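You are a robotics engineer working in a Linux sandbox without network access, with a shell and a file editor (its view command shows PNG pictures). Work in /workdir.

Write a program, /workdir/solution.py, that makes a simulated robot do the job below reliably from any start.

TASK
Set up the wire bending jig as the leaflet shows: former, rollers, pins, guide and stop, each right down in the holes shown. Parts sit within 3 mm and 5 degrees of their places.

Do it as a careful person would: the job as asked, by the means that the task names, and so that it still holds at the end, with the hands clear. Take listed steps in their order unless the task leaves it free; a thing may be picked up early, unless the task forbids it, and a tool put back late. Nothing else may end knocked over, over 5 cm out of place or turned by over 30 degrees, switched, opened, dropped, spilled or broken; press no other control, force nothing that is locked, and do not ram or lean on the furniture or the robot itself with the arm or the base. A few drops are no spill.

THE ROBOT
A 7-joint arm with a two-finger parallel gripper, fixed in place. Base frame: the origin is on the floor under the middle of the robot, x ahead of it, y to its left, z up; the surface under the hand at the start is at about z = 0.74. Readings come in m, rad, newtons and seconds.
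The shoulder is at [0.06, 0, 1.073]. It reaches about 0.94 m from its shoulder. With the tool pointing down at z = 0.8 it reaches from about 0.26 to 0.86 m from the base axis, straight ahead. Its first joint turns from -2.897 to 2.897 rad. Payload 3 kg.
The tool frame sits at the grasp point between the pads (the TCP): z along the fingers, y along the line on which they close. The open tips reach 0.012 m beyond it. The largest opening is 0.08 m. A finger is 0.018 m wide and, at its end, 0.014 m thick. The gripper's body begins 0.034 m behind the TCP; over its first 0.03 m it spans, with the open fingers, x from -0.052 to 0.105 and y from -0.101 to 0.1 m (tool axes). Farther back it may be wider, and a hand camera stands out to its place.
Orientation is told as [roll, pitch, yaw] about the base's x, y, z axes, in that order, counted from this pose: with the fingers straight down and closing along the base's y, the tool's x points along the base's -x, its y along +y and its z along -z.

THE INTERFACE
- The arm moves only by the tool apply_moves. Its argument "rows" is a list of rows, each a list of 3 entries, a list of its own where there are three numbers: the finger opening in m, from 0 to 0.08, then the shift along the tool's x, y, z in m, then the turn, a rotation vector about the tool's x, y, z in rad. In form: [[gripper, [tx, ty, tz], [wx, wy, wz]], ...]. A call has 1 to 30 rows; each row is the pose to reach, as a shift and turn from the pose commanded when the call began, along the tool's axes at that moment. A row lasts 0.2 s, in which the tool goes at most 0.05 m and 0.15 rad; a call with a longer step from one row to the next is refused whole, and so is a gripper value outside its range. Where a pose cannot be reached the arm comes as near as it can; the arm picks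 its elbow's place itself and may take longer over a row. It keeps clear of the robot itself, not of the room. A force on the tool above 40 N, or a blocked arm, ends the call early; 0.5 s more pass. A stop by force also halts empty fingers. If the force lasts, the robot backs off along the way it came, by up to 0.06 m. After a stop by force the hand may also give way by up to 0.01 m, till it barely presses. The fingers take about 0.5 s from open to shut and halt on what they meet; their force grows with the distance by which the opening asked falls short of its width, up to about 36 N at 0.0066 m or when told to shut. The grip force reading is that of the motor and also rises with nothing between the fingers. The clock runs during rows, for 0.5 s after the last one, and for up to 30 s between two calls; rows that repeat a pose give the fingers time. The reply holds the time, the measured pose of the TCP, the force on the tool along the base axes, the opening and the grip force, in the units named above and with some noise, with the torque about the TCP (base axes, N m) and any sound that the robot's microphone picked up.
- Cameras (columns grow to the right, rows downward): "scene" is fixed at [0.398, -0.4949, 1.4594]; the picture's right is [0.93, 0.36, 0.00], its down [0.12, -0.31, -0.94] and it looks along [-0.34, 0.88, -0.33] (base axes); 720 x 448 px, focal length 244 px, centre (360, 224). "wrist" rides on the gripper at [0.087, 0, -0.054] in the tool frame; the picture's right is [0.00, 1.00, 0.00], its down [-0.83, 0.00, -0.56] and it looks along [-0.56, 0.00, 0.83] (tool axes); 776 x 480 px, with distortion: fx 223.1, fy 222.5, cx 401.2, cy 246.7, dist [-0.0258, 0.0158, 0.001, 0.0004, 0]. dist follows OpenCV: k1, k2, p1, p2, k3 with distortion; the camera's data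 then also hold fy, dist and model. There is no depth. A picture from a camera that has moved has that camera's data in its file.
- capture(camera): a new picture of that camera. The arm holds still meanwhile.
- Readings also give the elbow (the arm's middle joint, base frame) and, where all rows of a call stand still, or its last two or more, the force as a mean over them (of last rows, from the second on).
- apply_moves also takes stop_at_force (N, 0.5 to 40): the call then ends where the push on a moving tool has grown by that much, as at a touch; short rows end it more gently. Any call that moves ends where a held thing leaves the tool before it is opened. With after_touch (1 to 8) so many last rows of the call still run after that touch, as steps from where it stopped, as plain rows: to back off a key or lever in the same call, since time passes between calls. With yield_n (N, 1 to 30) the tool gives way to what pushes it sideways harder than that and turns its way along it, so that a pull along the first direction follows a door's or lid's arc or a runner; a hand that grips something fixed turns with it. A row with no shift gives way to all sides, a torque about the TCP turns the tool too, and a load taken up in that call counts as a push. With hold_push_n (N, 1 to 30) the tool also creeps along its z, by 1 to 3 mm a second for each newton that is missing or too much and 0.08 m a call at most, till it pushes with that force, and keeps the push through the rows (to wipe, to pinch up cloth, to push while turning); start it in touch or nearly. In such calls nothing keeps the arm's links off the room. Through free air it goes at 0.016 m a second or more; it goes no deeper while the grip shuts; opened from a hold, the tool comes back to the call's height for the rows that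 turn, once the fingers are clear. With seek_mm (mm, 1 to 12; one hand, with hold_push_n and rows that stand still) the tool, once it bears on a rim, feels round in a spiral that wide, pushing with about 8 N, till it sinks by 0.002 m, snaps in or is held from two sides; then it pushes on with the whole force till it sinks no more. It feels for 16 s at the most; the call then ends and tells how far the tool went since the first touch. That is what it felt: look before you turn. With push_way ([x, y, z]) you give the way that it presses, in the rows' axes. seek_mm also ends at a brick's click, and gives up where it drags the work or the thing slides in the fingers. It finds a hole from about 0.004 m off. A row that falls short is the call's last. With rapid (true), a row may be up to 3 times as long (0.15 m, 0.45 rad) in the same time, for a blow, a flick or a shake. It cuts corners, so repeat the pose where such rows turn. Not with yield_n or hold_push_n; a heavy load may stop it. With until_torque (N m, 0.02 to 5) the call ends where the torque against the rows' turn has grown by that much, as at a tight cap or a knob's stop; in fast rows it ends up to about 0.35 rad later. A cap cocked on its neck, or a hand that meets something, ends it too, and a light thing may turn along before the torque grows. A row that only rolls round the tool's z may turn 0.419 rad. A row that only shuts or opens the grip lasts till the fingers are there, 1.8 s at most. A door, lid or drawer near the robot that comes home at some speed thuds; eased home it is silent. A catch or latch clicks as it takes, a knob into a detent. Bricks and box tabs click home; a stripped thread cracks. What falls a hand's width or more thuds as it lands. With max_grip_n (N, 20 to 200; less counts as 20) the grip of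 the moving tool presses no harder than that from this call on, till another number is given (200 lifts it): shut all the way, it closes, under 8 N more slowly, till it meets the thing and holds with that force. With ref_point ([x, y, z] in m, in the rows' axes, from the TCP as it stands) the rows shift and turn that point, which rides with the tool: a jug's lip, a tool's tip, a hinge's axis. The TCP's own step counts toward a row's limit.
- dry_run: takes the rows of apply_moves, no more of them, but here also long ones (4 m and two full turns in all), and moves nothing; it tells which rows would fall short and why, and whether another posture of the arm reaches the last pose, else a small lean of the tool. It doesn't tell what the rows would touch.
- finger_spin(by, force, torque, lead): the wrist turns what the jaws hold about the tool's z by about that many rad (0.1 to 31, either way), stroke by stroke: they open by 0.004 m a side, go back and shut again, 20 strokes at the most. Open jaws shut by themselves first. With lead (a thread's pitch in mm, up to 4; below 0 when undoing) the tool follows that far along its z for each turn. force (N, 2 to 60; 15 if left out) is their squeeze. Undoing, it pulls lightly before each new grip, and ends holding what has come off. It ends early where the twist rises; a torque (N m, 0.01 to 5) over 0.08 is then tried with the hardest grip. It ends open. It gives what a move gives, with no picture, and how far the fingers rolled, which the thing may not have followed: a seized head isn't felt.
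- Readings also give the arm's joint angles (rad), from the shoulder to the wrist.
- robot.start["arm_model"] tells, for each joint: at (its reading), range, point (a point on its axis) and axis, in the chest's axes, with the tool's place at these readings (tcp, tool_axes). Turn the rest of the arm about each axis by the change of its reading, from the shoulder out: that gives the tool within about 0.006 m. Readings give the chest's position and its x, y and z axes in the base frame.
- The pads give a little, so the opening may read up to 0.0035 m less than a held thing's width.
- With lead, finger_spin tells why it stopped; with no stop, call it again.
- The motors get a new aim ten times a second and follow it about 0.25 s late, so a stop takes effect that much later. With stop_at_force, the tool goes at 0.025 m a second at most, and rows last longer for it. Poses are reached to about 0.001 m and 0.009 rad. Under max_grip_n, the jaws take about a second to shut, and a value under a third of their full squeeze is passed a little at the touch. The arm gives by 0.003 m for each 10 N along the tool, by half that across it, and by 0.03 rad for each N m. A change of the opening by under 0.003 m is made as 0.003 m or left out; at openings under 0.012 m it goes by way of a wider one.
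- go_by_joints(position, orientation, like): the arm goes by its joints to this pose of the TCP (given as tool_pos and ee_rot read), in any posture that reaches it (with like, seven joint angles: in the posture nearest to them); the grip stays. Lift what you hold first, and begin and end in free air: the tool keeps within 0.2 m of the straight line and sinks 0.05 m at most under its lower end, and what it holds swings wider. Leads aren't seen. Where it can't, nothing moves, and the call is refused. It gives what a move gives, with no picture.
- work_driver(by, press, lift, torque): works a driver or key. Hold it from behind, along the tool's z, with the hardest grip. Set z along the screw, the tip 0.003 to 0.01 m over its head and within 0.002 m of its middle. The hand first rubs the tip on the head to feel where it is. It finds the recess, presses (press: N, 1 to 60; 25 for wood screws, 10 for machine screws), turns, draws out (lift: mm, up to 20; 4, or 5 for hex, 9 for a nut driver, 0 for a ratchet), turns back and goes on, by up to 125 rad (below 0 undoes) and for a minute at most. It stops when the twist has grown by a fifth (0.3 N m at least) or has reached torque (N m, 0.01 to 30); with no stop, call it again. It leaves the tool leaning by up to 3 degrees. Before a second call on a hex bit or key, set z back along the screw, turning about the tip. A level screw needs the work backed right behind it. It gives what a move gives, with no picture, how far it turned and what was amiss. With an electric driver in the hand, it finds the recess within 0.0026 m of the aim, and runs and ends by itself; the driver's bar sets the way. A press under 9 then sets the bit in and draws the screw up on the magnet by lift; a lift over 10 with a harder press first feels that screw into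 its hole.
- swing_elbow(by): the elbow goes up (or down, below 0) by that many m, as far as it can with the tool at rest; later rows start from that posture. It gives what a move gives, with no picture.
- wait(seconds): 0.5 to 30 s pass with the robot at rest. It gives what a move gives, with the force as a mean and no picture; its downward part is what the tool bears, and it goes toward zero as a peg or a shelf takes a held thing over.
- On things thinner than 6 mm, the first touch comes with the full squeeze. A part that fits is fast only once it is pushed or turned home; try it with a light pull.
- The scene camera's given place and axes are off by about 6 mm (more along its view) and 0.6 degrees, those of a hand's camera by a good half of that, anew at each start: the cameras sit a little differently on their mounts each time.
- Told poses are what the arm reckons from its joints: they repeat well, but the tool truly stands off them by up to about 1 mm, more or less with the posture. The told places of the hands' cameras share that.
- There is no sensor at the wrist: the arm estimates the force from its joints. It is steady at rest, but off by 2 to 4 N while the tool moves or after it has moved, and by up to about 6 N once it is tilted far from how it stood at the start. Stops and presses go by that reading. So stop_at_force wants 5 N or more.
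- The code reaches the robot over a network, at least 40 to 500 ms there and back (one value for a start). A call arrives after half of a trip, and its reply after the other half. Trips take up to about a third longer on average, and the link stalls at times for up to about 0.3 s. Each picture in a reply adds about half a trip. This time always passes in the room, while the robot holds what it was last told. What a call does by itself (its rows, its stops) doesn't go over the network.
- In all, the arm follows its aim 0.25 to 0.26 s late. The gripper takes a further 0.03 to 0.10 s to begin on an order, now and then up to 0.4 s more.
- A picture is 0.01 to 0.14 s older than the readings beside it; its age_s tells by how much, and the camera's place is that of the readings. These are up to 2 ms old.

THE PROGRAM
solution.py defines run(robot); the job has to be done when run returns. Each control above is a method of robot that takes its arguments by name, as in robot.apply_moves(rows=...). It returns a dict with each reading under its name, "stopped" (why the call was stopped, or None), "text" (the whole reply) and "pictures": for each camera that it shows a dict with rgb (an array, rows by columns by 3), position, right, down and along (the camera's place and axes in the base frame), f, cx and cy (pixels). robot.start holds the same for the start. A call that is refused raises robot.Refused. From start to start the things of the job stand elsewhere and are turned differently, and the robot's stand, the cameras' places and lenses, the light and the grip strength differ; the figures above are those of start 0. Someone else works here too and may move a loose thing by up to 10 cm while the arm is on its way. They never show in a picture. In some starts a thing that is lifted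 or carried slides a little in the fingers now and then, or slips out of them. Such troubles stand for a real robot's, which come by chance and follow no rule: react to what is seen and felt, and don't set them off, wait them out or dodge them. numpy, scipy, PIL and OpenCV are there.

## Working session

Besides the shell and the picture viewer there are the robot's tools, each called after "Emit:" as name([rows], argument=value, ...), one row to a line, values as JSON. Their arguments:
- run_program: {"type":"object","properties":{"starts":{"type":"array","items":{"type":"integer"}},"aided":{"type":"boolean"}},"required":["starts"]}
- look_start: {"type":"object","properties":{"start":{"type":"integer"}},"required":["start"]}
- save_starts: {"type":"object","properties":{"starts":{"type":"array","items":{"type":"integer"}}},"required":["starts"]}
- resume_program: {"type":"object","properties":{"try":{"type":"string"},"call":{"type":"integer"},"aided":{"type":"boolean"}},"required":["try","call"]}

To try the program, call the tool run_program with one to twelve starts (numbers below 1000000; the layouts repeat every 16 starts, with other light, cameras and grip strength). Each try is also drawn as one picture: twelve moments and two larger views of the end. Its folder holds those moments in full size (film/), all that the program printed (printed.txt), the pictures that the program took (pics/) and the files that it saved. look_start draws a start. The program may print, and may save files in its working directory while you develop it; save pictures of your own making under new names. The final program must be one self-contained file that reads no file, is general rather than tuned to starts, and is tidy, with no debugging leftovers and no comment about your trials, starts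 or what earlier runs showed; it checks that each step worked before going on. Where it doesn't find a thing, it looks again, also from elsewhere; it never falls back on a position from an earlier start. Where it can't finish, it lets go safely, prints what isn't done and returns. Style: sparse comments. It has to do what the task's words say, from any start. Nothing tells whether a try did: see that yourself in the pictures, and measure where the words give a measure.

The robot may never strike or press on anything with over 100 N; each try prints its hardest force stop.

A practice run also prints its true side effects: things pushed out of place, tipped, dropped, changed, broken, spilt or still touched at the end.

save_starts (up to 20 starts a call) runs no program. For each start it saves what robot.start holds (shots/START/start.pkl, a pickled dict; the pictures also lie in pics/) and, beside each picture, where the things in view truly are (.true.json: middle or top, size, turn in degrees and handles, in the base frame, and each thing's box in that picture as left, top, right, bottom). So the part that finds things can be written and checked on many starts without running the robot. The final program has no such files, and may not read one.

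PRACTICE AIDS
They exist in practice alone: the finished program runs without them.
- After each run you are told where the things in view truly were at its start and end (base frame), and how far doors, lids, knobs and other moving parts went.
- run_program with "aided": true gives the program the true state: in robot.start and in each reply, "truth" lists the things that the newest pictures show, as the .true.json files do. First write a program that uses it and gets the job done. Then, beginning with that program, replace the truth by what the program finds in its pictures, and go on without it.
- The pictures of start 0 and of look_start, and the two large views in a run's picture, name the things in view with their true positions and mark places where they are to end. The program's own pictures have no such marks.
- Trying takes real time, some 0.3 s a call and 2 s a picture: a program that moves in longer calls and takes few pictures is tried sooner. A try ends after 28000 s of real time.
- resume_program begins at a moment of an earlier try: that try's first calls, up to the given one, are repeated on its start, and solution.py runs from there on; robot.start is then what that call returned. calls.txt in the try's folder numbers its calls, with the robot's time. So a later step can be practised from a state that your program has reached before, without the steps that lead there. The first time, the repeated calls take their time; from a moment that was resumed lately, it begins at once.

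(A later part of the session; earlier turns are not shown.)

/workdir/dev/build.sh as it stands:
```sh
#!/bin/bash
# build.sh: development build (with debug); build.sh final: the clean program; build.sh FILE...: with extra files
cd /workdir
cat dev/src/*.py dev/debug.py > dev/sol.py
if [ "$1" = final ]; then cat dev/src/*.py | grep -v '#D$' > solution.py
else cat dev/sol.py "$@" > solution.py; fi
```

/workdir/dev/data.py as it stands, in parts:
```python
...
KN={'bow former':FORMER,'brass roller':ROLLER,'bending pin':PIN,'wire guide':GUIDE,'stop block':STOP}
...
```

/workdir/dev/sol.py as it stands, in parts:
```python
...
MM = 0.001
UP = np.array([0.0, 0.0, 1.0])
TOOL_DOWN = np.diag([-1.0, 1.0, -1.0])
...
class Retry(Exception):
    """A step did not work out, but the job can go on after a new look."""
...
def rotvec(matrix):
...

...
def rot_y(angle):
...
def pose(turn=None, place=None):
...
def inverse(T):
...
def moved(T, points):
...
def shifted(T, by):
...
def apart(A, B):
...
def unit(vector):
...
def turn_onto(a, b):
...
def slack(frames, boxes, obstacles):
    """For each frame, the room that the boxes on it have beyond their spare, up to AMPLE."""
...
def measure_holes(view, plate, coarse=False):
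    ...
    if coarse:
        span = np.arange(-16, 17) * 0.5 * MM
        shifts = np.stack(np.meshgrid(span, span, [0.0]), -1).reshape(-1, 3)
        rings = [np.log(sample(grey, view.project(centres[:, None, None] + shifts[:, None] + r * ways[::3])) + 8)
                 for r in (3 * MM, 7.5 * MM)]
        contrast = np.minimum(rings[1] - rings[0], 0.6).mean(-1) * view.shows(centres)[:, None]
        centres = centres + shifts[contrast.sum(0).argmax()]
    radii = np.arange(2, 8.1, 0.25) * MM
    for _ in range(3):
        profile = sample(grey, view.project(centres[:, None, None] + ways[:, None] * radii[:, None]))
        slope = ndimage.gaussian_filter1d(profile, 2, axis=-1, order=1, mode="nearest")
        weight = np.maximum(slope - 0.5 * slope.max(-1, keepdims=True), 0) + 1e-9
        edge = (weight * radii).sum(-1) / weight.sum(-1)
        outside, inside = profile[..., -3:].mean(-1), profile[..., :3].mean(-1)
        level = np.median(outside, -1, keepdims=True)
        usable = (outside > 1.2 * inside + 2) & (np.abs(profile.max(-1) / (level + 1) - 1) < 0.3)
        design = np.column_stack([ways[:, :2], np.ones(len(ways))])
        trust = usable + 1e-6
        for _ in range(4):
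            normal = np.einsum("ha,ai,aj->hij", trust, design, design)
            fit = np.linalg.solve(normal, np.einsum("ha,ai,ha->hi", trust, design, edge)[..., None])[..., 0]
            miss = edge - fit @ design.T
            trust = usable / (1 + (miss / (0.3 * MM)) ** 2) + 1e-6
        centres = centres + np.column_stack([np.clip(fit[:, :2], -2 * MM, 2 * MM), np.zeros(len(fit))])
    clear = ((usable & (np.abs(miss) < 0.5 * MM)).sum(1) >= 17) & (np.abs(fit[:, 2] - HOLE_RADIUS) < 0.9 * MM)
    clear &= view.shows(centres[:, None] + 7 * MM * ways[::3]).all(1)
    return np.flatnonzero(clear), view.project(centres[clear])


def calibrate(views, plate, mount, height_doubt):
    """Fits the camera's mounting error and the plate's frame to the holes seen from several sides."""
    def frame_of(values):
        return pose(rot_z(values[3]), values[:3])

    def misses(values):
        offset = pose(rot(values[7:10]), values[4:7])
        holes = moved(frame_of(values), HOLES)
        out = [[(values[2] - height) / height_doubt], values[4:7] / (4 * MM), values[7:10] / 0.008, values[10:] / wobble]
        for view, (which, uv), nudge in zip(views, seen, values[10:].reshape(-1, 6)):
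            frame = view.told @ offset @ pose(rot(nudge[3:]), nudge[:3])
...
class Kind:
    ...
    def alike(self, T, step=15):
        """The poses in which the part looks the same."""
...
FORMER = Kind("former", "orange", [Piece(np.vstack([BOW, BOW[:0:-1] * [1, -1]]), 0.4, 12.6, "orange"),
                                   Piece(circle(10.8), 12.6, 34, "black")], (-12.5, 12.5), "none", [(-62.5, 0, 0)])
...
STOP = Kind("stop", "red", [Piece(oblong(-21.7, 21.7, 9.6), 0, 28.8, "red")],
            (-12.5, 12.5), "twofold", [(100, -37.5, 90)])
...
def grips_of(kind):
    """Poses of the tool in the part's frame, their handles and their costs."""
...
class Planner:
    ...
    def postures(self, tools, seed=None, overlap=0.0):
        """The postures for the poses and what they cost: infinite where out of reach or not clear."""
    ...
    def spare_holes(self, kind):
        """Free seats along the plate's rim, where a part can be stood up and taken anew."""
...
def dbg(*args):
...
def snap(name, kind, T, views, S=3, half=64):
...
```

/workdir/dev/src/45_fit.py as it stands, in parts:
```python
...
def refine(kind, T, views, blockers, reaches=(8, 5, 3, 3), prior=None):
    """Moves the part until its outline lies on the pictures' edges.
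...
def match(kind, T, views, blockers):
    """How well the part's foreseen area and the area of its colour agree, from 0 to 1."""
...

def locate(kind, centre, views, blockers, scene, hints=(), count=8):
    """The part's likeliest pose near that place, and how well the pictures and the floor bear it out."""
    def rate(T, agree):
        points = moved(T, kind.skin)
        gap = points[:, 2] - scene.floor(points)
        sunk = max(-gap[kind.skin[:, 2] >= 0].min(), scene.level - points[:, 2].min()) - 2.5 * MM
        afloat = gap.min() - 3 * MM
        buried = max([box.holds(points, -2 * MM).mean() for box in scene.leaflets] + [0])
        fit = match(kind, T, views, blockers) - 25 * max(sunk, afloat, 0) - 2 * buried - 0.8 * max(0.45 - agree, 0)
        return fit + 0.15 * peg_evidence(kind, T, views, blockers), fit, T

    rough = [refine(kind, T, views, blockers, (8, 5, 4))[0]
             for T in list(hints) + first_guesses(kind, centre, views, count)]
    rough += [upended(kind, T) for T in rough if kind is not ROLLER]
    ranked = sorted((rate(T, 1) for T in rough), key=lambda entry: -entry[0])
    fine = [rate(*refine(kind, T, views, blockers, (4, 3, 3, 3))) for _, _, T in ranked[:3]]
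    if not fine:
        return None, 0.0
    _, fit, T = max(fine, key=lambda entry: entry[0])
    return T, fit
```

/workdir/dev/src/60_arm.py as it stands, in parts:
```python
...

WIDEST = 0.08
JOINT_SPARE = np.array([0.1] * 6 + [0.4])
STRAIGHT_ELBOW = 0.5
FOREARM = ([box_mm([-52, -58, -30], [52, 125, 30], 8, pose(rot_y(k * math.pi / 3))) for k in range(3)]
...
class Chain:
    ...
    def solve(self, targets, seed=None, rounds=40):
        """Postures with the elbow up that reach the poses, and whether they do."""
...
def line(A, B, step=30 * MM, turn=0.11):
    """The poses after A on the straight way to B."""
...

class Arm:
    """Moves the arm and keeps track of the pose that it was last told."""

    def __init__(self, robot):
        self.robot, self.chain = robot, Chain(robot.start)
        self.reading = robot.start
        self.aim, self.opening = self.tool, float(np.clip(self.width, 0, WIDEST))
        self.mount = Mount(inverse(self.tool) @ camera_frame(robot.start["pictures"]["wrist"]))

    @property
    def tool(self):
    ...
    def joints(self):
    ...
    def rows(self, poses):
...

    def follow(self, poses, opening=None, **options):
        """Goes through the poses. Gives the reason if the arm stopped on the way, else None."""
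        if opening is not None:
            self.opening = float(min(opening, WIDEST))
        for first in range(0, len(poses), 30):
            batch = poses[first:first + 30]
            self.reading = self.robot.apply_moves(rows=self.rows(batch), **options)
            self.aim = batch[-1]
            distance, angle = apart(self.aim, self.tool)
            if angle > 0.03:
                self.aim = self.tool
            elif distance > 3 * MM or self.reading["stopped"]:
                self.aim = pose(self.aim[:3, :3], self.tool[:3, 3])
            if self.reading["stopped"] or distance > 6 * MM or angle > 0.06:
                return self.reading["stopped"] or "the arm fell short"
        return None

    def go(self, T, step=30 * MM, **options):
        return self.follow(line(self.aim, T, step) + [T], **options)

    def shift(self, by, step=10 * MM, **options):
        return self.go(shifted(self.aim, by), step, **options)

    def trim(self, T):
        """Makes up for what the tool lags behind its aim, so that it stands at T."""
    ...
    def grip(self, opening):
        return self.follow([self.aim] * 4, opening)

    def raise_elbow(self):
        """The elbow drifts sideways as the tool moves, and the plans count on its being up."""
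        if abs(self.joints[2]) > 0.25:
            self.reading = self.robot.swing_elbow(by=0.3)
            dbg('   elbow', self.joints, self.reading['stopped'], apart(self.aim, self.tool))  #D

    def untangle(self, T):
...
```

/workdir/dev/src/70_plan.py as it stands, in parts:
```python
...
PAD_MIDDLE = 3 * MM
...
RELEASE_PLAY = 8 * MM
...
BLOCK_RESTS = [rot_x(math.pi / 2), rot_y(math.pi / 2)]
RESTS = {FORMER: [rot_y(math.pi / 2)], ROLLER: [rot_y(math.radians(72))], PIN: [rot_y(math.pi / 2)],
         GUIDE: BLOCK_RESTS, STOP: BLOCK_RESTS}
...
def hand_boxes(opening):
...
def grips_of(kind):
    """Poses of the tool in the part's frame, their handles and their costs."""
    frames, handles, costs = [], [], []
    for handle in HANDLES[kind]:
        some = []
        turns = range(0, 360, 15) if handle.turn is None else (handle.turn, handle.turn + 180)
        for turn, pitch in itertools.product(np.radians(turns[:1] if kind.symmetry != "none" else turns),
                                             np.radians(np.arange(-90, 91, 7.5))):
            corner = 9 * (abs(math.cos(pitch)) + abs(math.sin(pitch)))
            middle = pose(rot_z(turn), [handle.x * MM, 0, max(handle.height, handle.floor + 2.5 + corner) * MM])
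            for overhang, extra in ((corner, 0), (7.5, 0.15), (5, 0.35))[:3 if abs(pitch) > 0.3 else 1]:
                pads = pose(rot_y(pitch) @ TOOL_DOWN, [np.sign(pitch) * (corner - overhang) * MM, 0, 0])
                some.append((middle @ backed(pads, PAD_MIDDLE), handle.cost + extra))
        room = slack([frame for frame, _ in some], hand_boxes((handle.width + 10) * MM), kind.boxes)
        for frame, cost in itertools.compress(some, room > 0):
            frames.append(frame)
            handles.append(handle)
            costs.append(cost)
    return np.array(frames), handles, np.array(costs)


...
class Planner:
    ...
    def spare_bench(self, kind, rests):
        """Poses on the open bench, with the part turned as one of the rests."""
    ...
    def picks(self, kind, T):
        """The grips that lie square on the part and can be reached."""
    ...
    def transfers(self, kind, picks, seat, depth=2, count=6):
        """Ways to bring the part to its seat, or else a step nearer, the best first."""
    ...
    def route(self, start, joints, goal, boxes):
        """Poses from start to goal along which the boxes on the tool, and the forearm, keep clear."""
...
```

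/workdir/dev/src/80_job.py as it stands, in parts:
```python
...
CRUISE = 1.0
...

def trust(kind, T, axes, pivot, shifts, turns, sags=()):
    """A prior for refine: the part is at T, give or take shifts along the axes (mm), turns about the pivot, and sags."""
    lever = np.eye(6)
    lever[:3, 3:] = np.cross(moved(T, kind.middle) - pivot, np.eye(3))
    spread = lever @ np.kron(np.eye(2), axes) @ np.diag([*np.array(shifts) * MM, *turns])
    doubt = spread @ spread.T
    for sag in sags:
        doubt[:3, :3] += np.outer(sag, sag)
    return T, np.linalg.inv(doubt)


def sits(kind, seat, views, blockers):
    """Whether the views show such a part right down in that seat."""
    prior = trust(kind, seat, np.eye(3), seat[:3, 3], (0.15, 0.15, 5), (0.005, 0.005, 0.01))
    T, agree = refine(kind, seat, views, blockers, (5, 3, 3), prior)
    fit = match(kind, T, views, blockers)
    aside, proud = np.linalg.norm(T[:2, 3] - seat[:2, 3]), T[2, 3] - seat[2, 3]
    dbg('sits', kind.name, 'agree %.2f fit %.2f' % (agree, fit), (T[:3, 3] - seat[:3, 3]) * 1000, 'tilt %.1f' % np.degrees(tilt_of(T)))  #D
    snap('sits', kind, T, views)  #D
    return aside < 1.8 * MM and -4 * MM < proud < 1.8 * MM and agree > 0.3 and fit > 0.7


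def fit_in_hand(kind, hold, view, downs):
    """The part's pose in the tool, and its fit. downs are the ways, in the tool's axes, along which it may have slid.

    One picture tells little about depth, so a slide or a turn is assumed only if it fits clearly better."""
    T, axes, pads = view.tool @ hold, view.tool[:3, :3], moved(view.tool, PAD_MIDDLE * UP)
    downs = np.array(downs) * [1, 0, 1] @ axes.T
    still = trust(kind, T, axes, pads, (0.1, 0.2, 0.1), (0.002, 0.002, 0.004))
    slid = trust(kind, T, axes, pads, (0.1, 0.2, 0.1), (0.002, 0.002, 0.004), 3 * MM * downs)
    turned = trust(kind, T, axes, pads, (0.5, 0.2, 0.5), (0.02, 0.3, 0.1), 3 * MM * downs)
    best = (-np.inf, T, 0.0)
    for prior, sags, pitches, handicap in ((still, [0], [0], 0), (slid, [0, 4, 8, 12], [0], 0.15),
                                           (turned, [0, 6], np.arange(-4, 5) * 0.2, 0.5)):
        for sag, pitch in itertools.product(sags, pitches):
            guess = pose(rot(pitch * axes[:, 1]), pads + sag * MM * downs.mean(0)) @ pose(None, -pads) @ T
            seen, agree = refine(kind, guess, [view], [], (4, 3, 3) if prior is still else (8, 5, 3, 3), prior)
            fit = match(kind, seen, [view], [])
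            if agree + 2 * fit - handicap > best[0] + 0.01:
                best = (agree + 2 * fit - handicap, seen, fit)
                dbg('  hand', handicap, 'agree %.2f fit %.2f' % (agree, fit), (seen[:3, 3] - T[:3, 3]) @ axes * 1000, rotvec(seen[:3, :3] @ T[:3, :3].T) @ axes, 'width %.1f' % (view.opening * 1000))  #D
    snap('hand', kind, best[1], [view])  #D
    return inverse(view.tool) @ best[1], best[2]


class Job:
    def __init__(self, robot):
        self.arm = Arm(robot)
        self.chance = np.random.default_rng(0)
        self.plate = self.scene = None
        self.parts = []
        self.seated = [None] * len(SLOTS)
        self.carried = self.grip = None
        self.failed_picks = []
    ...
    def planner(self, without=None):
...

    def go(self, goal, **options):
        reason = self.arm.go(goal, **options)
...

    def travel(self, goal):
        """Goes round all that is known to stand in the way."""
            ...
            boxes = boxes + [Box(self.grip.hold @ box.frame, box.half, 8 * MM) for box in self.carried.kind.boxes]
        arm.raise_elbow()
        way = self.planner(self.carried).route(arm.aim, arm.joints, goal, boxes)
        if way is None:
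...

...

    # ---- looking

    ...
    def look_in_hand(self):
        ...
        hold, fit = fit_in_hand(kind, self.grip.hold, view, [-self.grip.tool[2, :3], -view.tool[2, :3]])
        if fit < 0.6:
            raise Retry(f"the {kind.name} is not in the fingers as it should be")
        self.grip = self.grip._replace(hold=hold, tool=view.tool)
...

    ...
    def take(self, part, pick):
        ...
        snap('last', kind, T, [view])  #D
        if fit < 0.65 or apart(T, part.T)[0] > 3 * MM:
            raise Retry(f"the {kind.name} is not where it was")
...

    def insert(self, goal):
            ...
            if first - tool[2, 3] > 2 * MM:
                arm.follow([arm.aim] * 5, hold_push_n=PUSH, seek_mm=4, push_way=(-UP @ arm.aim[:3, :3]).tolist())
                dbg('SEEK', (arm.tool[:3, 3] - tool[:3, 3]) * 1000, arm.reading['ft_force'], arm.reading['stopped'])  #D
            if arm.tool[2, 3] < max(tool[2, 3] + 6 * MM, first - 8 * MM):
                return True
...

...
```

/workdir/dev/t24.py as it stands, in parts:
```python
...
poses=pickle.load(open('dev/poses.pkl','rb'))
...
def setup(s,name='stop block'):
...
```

```bash
cd /workdir; python - <<'E'
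p='dev/src/60_arm.py'; s=open(p).read()
old=s[s.index("    def follow(self"):s.index("    def go(self")]
new='''    def follow(self, poses, opening=None, **options):
        """Goes through the poses and comes to rest. Gives the reason if the arm stopped on the way, else None."""
        if opening is not None:
            self.opening = float(min(opening, WIDEST))
        for first in range(0, len(poses), 29):
            batch = list(poses[first:first + 29])
            self.reading = self.robot.apply_moves(rows=self.rows(batch + batch[-1:]), **options)
            self.aim = batch[-1]
            if not self.reading["stopped"] and self.lags(2.5 * MM, 0.02):
                dbg('   lag', apart(self.aim, self.tool), self.joints, self.reading['text'][:200].replace('\\n', ' '))  #D
                self.reading = self.robot.wait(seconds=1.0)
            reason = self.reading["stopped"] or ("the arm fell short" if self.lags(6 * MM, 0.06) else None)
            if reason or self.lags(2.5 * MM, 0.02):
                dbg('   off', apart(self.aim, self.tool), reason and reason[:40])  #D
                self.aim = self.tool
            if reason:
                return reason
        return None

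    def lags(self, distance, angle):
        return np.greater(apart(self.aim, self.tool), (distance, angle)).any()

'''
s=s.replace(old,new)
s=s.replace("return self.follow(line(self.aim, T, step) + [T], **options)","return self.follow(line(self.aim, T, step), **options)")
s=s.replace("return self.follow([self.aim] * 4, opening)","return self.follow([self.aim] * 3, opening)")
s=s.replace('''            dbg('   elbow', self.joints, self.reading['stopped'], apart(self.aim, self.tool))  #D\n''','')
s=s.replace("if abs(self.joints[2]) > 0.25:","if abs(self.joints[2]) > 0.35:")
s=s.replace('''class Arm:
''','''def thinned(start, poses, step):
    """Leaves out the poses that rows of that length can skip."""
    kept = [start]
    for here, after in zip(poses, poses[1:]):
        if np.greater(apart(kept[-1], after), (step, 0.13)).any():
            kept.append(here)
    return kept[1:] + poses[-1:]


class Arm:
''')
open(p,'w').write(s)

p='dev/src/45_fit.py'; s=open(p).read()
s=s.replace('''def locate(kind''','''def trust(kind, T, axes, pivot, shifts, turns, sags=()):
    """A prior for refine: the part is at T, give or take shifts along the axes (mm), turns about the pivot, and sags."""
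    lever = np.eye(6)
    lever[:3, 3:] = np.cross(moved(T, kind.middle) - pivot, np.eye(3))
    spread = lever @ np.kron(np.eye(2), axes) @ np.diag([*np.array(shifts) * MM, *turns])
    doubt = spread @ spread.T
    for sag in sags:
        doubt[:3, :3] += np.outer(sag, sag)
    return T, np.linalg.inv(doubt)


def levelled(kind, T):
    """The pose set flat, if the part nearly rests on one of its faces."""
    up, centre = T[2, :3], moved(T, kind.middle)
    faces = [unit(up * [1, 1, 0]), UP, -UP] if kind.symmetry == "round" else [*np.eye(3), *-np.eye(3)]
    face = max(faces, key=lambda face: face @ up)
    if face @ up < math.cos(math.radians(7)):
        return None
    return pose(turn_onto(T[:3, :3] @ face, UP), centre) @ pose(None, -centre) @ T


def locate(kind''')
s=s.replace('''    _, fit, T = max(fine, key=lambda entry: entry[0])
    return T, fit
''','''    _, fit, T = max(fine, key=lambda entry: entry[0])
    flat = levelled(kind, T)
    if flat is not None:
        prior = trust(kind, flat, np.eye(3), moved(flat, kind.middle), (3, 3, 3), (1e-4, 1e-4, 0.1))
        T = refine(kind, flat, views, blockers, (4, 3, 3), prior)[0]
    return T, fit
''')
open(p,'w').write(s)

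p='dev/src/80_job.py'; s=open(p).read()
s=s.replace(s[s.index("def trust("):s.index("def sits(")],"")
old=s[s.index("def fit_in_hand("):s.index("class Job:")]
new='''def fit_in_hand(kind, hold, view, downs):
    """The part's pose in the tool, and its fit. downs are the ways, in the tool's axes, along which it may have slid.

    One outline cannot tell depth or pitch, so these are kept as they were."""
    T, pads = view.tool @ hold, moved(view.tool, PAD_MIDDLE * UP)
    downs = np.array(downs) * [1, 0, 1] @ view.tool[:3, :3].T
    prior = trust(kind, T, T[:3, :3], pads, (0.1, 0.1, 0.1), (0.002, 0.002, 0.02 if kind is FORMER else 0.002), 1.5 * MM * downs)
    rated = []
    for sag in (0, 3, 6, 9, 12):
        seen, agree = refine(kind, shifted(T, sag * MM * downs.mean(0)), [view], [], (5, 3, 3), prior)
        fit = match(kind, seen, [view], [])
        rated.append((agree + 2 * fit - 25 * apart(seen, T)[0], seen, fit))
    _, seen, fit = max(rated, key=lambda entry: entry[0])
    dbg('  hand', 'score %.2f fit %.2f' % (_, fit), (seen[:3, 3] - T[:3, 3]) @ view.tool[:3, :3] * 1000, rotvec(T[:3, :3].T @ seen[:3, :3]), 'width %.1f' % (view.opening * 1000))  #D
    snap('hand', kind, seen, [view])  #D
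    return inverse(view.tool) @ seen, fit


'''
s=s.replace(old,new)
old=s[s.index("        arm.raise_elbow()\n        way = "):s.index("    # ---- looking")]
new='''        for _ in range(3):
            arm.raise_elbow()
            way = self.planner(self.carried).route(arm.aim, arm.joints, goal, boxes)
            if way is None:
                dbg('no way', goal[:3, 3], goal[:3, 2], arm.joints)  #D
                raise Retry("there is no clear way")
            way = thinned(arm.aim, way, (20 if self.carried else 35) * MM)
            for stretch in np.array_split(way, math.ceil(len(way) / 16)):
                reason = arm.follow(stretch)
                if reason:
                    break
                arm.raise_elbow()
            if reason != FELL_SHORT:
                break
        if reason:
            raise Retry(reason)

    def cruise(self, x, y):
        """Goes to a spot high over the bench, with the hand down and open."""
        arm, goal = self.arm, pose(TOOL_DOWN, [*unit(np.array([x, y])) * np.clip(math.hypot(x, y), 0.45, 0.78), CRUISE])
        below = CRUISE - arm.aim[2, 3]
        if below > 10 * MM and self.scene:
            self.travel(goal)
        elif below > 10 * MM:
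            self.go(shifted(arm.aim, below * UP))
        reason = arm.go(goal, 45 * MM, opening=WIDEST)
        if reason not in (None, FELL_SHORT):
            raise Retry(reason)
        arm.raise_elbow()

'''
s=s.replace(old,new)
s=s.replace("        if fit < 0.6:\n            raise Retry(f\"the {kind.name} is not in the fingers","        if fit < 0.45:\n            raise Retry(f\"the {kind.name} is not in the fingers")
s=s.replace("if fit < 0.65 or apart(T, part.T)[0] > 3 * MM:","if fit < 0.55 or apart(T, part.T)[0] > 3 * MM:")
s=s.replace("arm.tool[2, 3] < max(tool[2, 3] + 6 * MM, first - 8 * MM)","arm.tool[2, 3] < max(tool[2, 3] + 6 * MM, first - 4 * MM)")
s=s.replace("arm.follow([arm.aim] * 5, hold_push_n","arm.follow([arm.aim] * 4, hold_push_n")
open(p,'w').write(s)
p='dev/src/60_arm.py'; s=open(p).read()
s=s.replace('("the arm fell short" if self.lags(6 * MM, 0.06) else None)','(FELL_SHORT if self.lags(6 * MM, 0.06) else None)')
s=s.replace("WIDEST = 0.08\n",'WIDEST = 0.08\nFELL_SHORT = "the arm fell short"\n')
open(p,'w').write(s)
p='dev/src/70_plan.py'; s=open(p).read()
s=s.replace("ROLLER: [rot_y(math.radians(72))]","ROLLER: [rot_y(math.pi / 2)]")
s=s.replace("np.arange(-90, 91, 7.5)","np.arange(-90, 91, 5)")
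open(p,'w').write(s)
E
bash dev/build.sh
cat > dev/t27.py <<'E'
from t24 import *
# margins for uprighting each kind from the open bench
s=int(sys.argv[1])
def lean(T): return '%2.0f(%+.0f)'%(np.degrees(math.acos(-T[2,2].clip(-1,1))),np.degrees(math.atan2(-T[1,2],-T[0,2])))
for name in sys.argv[2:]:
    D,sc,ch,p,pl=setup(s,[n for n in KN if name in n][0]); kind=p.kind
    for place in kind.places:
        seat=D['plate']@place; t0=time.time(); o=[]
        for rest in pl.spare_bench(kind,RESTS[kind][:1]):
            W=pl.transfers(kind,pl.picks(kind,rest),seat,1,1)
            if W:
                w=W[0]; T=w.goal@inverse(w.pick.hold)
                o.append((w.cost,'%s yaw%.0f c%.2f w%.0f pick%s room%.1f -> %s %s room%.1f q%s'%(rest[:2,3],np.degrees(math.atan2(rest[1,2],rest[0,2])),w.cost,w.pick.handle.width,lean(w.pick.tool),1000*slack(w.pick.tool,hand_boxes(w.pick.opening),pl.obstacles)[0],np.round(moved(inverse(D['plate']),w.goal[:3,3])[:2]*1000),lean(T),1000*slack(T,hand_boxes(w.pick.handle.width*MM+RELEASE_PLAY),pl.obstacles)[0],ch.solve(T)[0][0][2:])))
        print(name,len(o),'%.0fs'%(time.time()-t0)); [print('   ',x[1]) for x in sorted(o)[:3]]
E
(python dev/t27.py 25 stop guide former >/tmp/a.txt & python dev/t27.py 25 roller pin > /tmp/b.txt; wait); cat /tmp/a.txt /tmp/b.txt
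```

```text
stop 0 12s
guide 0 13s
former 20 9s
    [ 0.48 -0.27] yaw-120 c1.34 w22 pick35(-120) room6.9 -> [-62.  -0.] 55(+90) room12.0 q[-0.46  1.8  -0.8   0.92 -0.8 ]
    [0.46 0.31] yaw-120 c1.42 w22 pick30(-120) room12.0 -> [-62.  -0.] 60(+90) room6.9 q[-0.47  1.77 -0.83  0.98 -0.76]
    [ 0.48 -0.28] yaw120 c1.44 w22 pick30(+120) room12.0 -> [-62.  -0.] 60(+90) room6.9 q[-0.47  1.77 -0.83  0.98 -0.76]
roller 22 50s
    [0.45 0.29] yaw60 c1.30 w16 pick50(+60) room6.3 -> [-25.  50.] 40(-60) room9.1 q[ 0.16  0.94  0.31  1.57 -2.47]
    [0.47 0.29] yaw120 c1.38 w16 pick50(+120) room6.3 -> [-25.  50.] 40(-60) room9.1 q[ 0.16  0.94  0.31  1.57 -2.47]
    [ 0.48 -0.26] yaw-120 c1.38 w16 pick50(-120) room6.3 -> [-25.  50.] 40(-60) room9.1 q[ 0.16  0.94  0.31  1.57 -2.47]
roller 22 52s
    [0.45 0.29] yaw60 c1.37 w16 pick50(+60) room6.3 -> [-25. -50.] 40(-120) room11.1 q[ 0.53  2.12  0.84  0.52 -2.22]
    [0.44 0.3 ] yaw0 c1.40 w16 pick45(-0) room6.3 -> [-25. -50.] 45(-120) room8.9 q[ 0.57  2.1   0.91  0.57 -2.31]
    [0.46 0.28] yaw90 c1.41 w16 pick45(+90) room6.3 -> [-25. -50.] 45(-120) room8.9 q[ 0.57  2.1   0.91  0.57 -2.31]
pin 19 22s
    [0.45 0.29] yaw60 c1.79 w15 pick50(+60) room0.8 -> [25. 25.] 40(-180) room5.4 q[ 0.44  2.13  0.01 -0.4  -0.51]
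    [ 0.48 -0.26] yaw-120 c1.86 w15 pick50(-120) room0.8 -> [25. 25.] 40(-180) room5.4 q[ 0.44  2.13  0.01 -0.4  -0.51]
    [0.47 0.29] yaw120 c1.86 w15 pick50(+120) room0.8 -> [25. 25.] 40(-180) room5.4 q[ 0.44  2.13  0.01 -0.4  -0.51]
pin 19 21s
    [0.45 0.29] yaw60 c1.80 w15 pick50(+60) room0.8 -> [ 25. -25.] 40(+0) room5.4 q[ 0.2   1.08 -0.3   1.68 -3.25]
    [ 0.48 -0.26] yaw-120 c1.87 w15 pick50(-120) room0.8 -> [ 25. -25.] 40(+0) room5.4 q[ 0.2   1.08 -0.3   1.68 -3.25]
    [0.44 0.3 ] yaw0 c1.87 w15 pick45(-0) room0.8 -> [ 25. -25.] 45(-165) room7.5 q[ 0.87  2.28  0.06 -0.37 -1.15]
```

```bash
cd /workdir; cat > dev/t28.py <<'E'
from t24 import *
s=25; D,sc,ch,p,pl=setup(s,'stop block'); kind=STOP
frames,handles,costs=grips_of(kind)
rests=pl.spare_bench(kind,RESTS[kind][:1]); holes=pl.spare_holes(kind); print([ (np.round(moved(inverse(D['plate']),h[:3,3])[:2]*1000)).tolist() for h in holes])
names=['f1','f2','f3','f1','f2','f3','palm','palm2','bracket','cam','arm','w1','w2']
for f,h,c in zip(frames,handles,costs):
    if h.turn!=90 or h.height!=25 or abs(f[1,2])<0.3 or f[0,1]<0: continue
    pitch=np.degrees(math.atan2(f[1,2],-f[2,2]))
    if abs(pitch)>66 or abs(pitch)<27: continue
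    T=np.array([a@f for r in rests[:1] for a in kind.alike(r)]); T=T[T[:,2,2].argmin()]
    rooms=[slack(T,[b],[sc.bench])[0]*1000 for b in hand_boxes(0.055)]
    G=np.array([a@f for r in holes for a in kind.alike(r)]); R=np.array([slack(G,[b],pl.obstacles) for b in hand_boxes(0.052)])*1000
    q,pc=pl.postures(G); k=R.min(0).argmax(); ok=np.isfinite(pc)
    k2=np.where(ok,R.min(0),-99).argmax()
    print('p%4.0f c%.2f pick %s %5.1f | ins %s %5.1f reach %d | reachable %s %5.1f'%(pitch,c,names[np.argmin(rooms)],min(rooms),names[R[:,k].argmin()],R[:,k].min(),ok[k],names[R[:,k2].argmin()],R[:,k2].min()),np.round(moved(inverse(D['plate']),(G[k2]@inverse(f))[:3,3])[:2]*1000),q[k2][2:])
E
python dev/t28.py
```

```text
[[-88.0, 50.0], [-88.0, -50.0], [-88.0, 50.0], [-88.0, -50.0], [38.0, 50.0], [38.0, -50.0], [38.0, 50.0], [50.0, 37.0], [50.0, 37.0], [50.0, -38.0], [62.0, -50.0], [50.0, -38.0], [38.0, -50.0], [88.0, -0.0], [88.0, -25.0], [75.0, -37.0], [88.0, -50.0], [75.0, -37.0], [62.0, -50.0], [100.0, 37.0], [100.0, 37.0], [100.0, 12.0], [100.0, 12.0], [88.0, -0.0], [100.0, -12.0], [100.0, -12.0], [88.0, -25.0], [100.0, -38.0], [100.0, -38.0], [88.0, -50.0]]
```

```bash
cd /workdir; sed -i 's/ or f\[0,1\]<0: continue/ or h.turn!=90: continue/; s/^    pitch=np.degrees.*/    if f[1,2]>0: continue\n    pitch=np.degrees(math.acos(-f[2,2]))*np.sign(f[2,0])/' dev/t28.py; python dev/t28.py | tail -n +2 | sort -k2 -g
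```

```text
p  30 c0.20 pick cam -55.5 | ins bracket   7.3 reach 1 | reachable bracket   7.3 [ 75. -37.] [-0.42  2.   -0.6   0.46 -1.24]
p  30 c0.35 pick cam -50.7 | ins f2   8.7 reach 1 | reachable f2   8.7 [ 75. -37.] [-0.42  2.01 -0.6   0.46 -1.23]
p  30 c0.55 pick cam -48.2 | ins palm   8.7 reach 1 | reachable palm   8.7 [ 75. -37.] [-0.41  2.01 -0.6   0.47 -1.22]
p  35 c0.20 pick cam -45.5 | ins f1   5.3 reach 1 | reachable f1   5.3 [ 38. -50.] [ 0.22  2.3  -0.4  -0.4  -3.25]
p  35 c0.35 pick cam -40.5 | ins palm   5.5 reach 1 | reachable palm   5.5 [ 75. -37.] [-0.47  2.   -0.69  0.49 -1.12]
p  35 c0.55 pick cam -38.0 | ins palm   5.5 reach 1 | reachable palm   5.5 [ 75. -37.] [-0.47  2.   -0.69  0.49 -1.12]
p  40 c0.20 pick cam -37.1 | ins f1   5.3 reach 0 | reachable bracket   0.1 [ 75. -37.] [-0.53  1.99 -0.77  0.51 -1.03]
p  40 c0.35 pick cam -32.0 | ins f1   5.2 reach 0 | reachable palm   2.5 [-88.  50.] [ 0.11  2.1  -0.04 -0.43 -3.25]
p  40 c0.55 pick cam -29.5 | ins f1   5.2 reach 0 | reachable palm   2.5 [-88.  50.] [ 0.11  2.11 -0.04 -0.44 -3.25]
p  45 c0.20 pick cam -28.4 | ins f1   5.3 reach 0 | reachable bracket  -3.1 [ 75. -37.] [-0.57  1.98 -0.83  0.55 -0.94]
p  45 c0.35 pick cam -23.2 | ins f1   5.2 reach 0 | reachable palm  -1.0 [-88. -50.] [-0.02  1.28 -0.04  1.66 -0.06]
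p  45 c0.55 pick cam -20.7 | ins f1   5.2 reach 0 | reachable palm  -1.0 [-88. -50.] [-0.02  1.26 -0.04  1.67 -0.06]
p  50 c0.20 pick cam -19.5 | ins f1   5.3 reach 0 | reachable bracket  -5.9 [ 75. -37.] [-0.6   1.96 -0.89  0.6  -0.86]
p  50 c0.35 pick cam -14.3 | ins f1   5.2 reach 0 | reachable palm  -4.5 [-88. -50.] [-0.02  1.13 -0.04  1.81 -0.06]
p  50 c0.55 pick cam -11.8 | ins f1   5.2 reach 0 | reachable palm  -4.5 [-88. -50.] [-0.02  1.11 -0.04  1.82 -0.06]
p  55 c0.20 pick cam -10.3 | ins f1   5.3 reach 0 | reachable palm  -8.2 [-88. -50.] [-0.02  1.   -0.04  1.94 -0.07]
p  55 c0.35 pick cam  -5.3 | ins f1   5.2 reach 0 | reachable palm  -8.2 [-88. -50.] [-0.02  0.95 -0.04  1.96 -0.07]
p  55 c0.55 pick cam  -2.8 | ins f1   5.2 reach 0 | reachable palm  -8.2 [-88. -50.] [-0.02  0.92 -0.04  1.98 -0.07]
p  60 c0.20 pick f1  -4.2 | ins f1   5.3 reach 0 | reachable bracket -13.5 [-88. -50.] [-0.02  0.76 -0.05  2.12 -0.07]
p  60 c0.35 pick f1   0.6 | ins f1   5.2 reach 0 | reachable bracket -13.5 [-88. -50.] [-0.02  0.65 -0.05  2.17 -0.08]
p  60 c0.55 pick f1   3.1 | ins f1   5.2 reach 0 | reachable bracket -13.5 [-88. -50.] [-0.03  0.54 -0.05  2.22 -0.08]
p  65 c0.20 pick f1  -3.9 | ins f2   5.1 reach 0 | reachable palm -14.4 [ 75. -37.] [-0.65  1.91 -1.01  0.77 -0.67]
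p  65 c0.35 pick f1   0.6 | ins f1   5.2 reach 0 | reachable bracket -16.0 [ 75. -37.] [-0.65  1.91 -1.01  0.78 -0.67]
p  65 c0.55 pick f1   3.1 | ins f1   5.2 reach 0 | reachable bracket -16.9 [100. -12.] [-0.66  1.81 -0.96  0.76 -0.74]
```

```bash
cd /workdir && ls && ls dev dev/src && wc -l dev/src/*.py && cat dev/build.sh && cat dev/debug.py
```

```text
dev
pics
runs
shots
solution.py
start0
v
dev:
base.py
build.sh
cache_16.pkl
cache_17.pkl
cache_18.pkl
cache_19.pkl
cache_20.pkl
cache_21.pkl
cache_22.pkl
cache_23.pkl
cache_24.pkl
cache_25.pkl
cache_26.pkl
cache_27.pkl
cache_28.pkl
cache_29.pkl
cache_30.pkl
cache_31.pkl
cam0.py
data.py
debug.py
dims.py
handgrid.py
lg.sh
mos.py
poses.pkl
r1.py
r2.py
r3.py
run_collect.py
sn.py
sol.py
src
t1.py
t10.py
t11.py
t12.py
t13.py
t14.py
t15.py
t16.py
t17.py
t18.py
t19.py
t2.py
t20.py
t21.py
t22.py
t23.py
t24.py
t25.py
t26.py
t27.py
t28.py
t3.py
t4.py
t4.txt
t5.py
t6.py
t7.py
t8.py
t9.py
t_cal.py
x1.py

dev/src:
10_head.py
20_view.py
30_plate.py
40_parts.py
45_fit.py
50_scene.py
60_arm.py
70_plan.py
80_job.py
  181 dev/src/10_head.py
  140 dev/src/20_view.py
  161 dev/src/30_plate.py
   95 dev/src/40_parts.py
  279 dev/src/45_fit.py
  214 dev/src/50_scene.py
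  168 dev/src/60_arm.py
  286 dev/src/70_plan.py
  388 dev/src/80_job.py
 1912 total
#!/bin/bash
# build.sh: development build (with debug); build.sh final: the clean program; build.sh FILE...: with extra files
cd /workdir
cat dev/src/*.py dev/debug.py > dev/sol.py
if [ "$1" = final ]; then cat dev/src/*.py | grep -v '#D$' > solution.py
else cat dev/sol.py "$@" > solution.py; fi


np.set_printoptions(precision=3, suppress=True, linewidth=200)
import time
DEBUG = {'n': 0, 'file': None, 't0': time.time()}


def dbg(*args):
    job = DEBUG.get('job')
    if job is None:
        return
    if DEBUG['file'] is None:
        DEBUG['file'] = open('debug.txt', 'w')
    print('%6.1f %4.0f %4.0f' % (job.arm.reading['t'], time.process_time(), time.time() - DEBUG['t0']), *args, file=DEBUG['file'], flush=True)


def snap(name, kind, T, views, S=3, half=64):
    if 'job' not in DEBUG:
        return
    ims = []
    for v in views:
        c = v.project(moved(T, kind.middle)); lo = np.rint(c - half).astype(int)
        im = cv2.warpAffine(v.rgb[..., ::-1], np.float32([[S, 0, -lo[0] * S], [0, S, -lo[1] * S]]), (2 * half * S, 2 * half * S), flags=cv2.INTER_CUBIC)
        im = (255 * (im / 255.) ** 0.7).astype(np.uint8)
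        for piece, _, uv in outlines(kind, T, v):
            cv2.polylines(im, [np.rint((uv - lo) * S * 16).astype(np.int32)], True, (255, 255, 255) if piece.colour != 'steel' else (255, 255, 0), 1, cv2.LINE_AA, 4)
        cv2.putText(im, '%s %.0f' % (name, DEBUG['job'].arm.reading['t']), (4, 16), 0, 0.55, (0, 255, 255), 1)
        ims.append(im)
    DEBUG['n'] += 1
    cv2.imwrite('snap_%03d_%s.jpg' % (DEBUG['n'], name), np.hstack(ims))
    import pickle
    m = views[0].mount
    pickle.dump(dict(kind=kind.name, T=T, mount=dict(told=m.told, grey=m.grey, bench=m.bench, error=m.error), plate=DEBUG['job'].plate,
                     views=[dict(png=cv2.imencode('.png', v.rgb)[1], told=v.told, opening=v.opening, focal=v.focal, centre=v.centre, dist=v.dist) for v in views]),
                open('snap_%03d_%s.pkl' % (DEBUG['n'], name), 'wb'))
```

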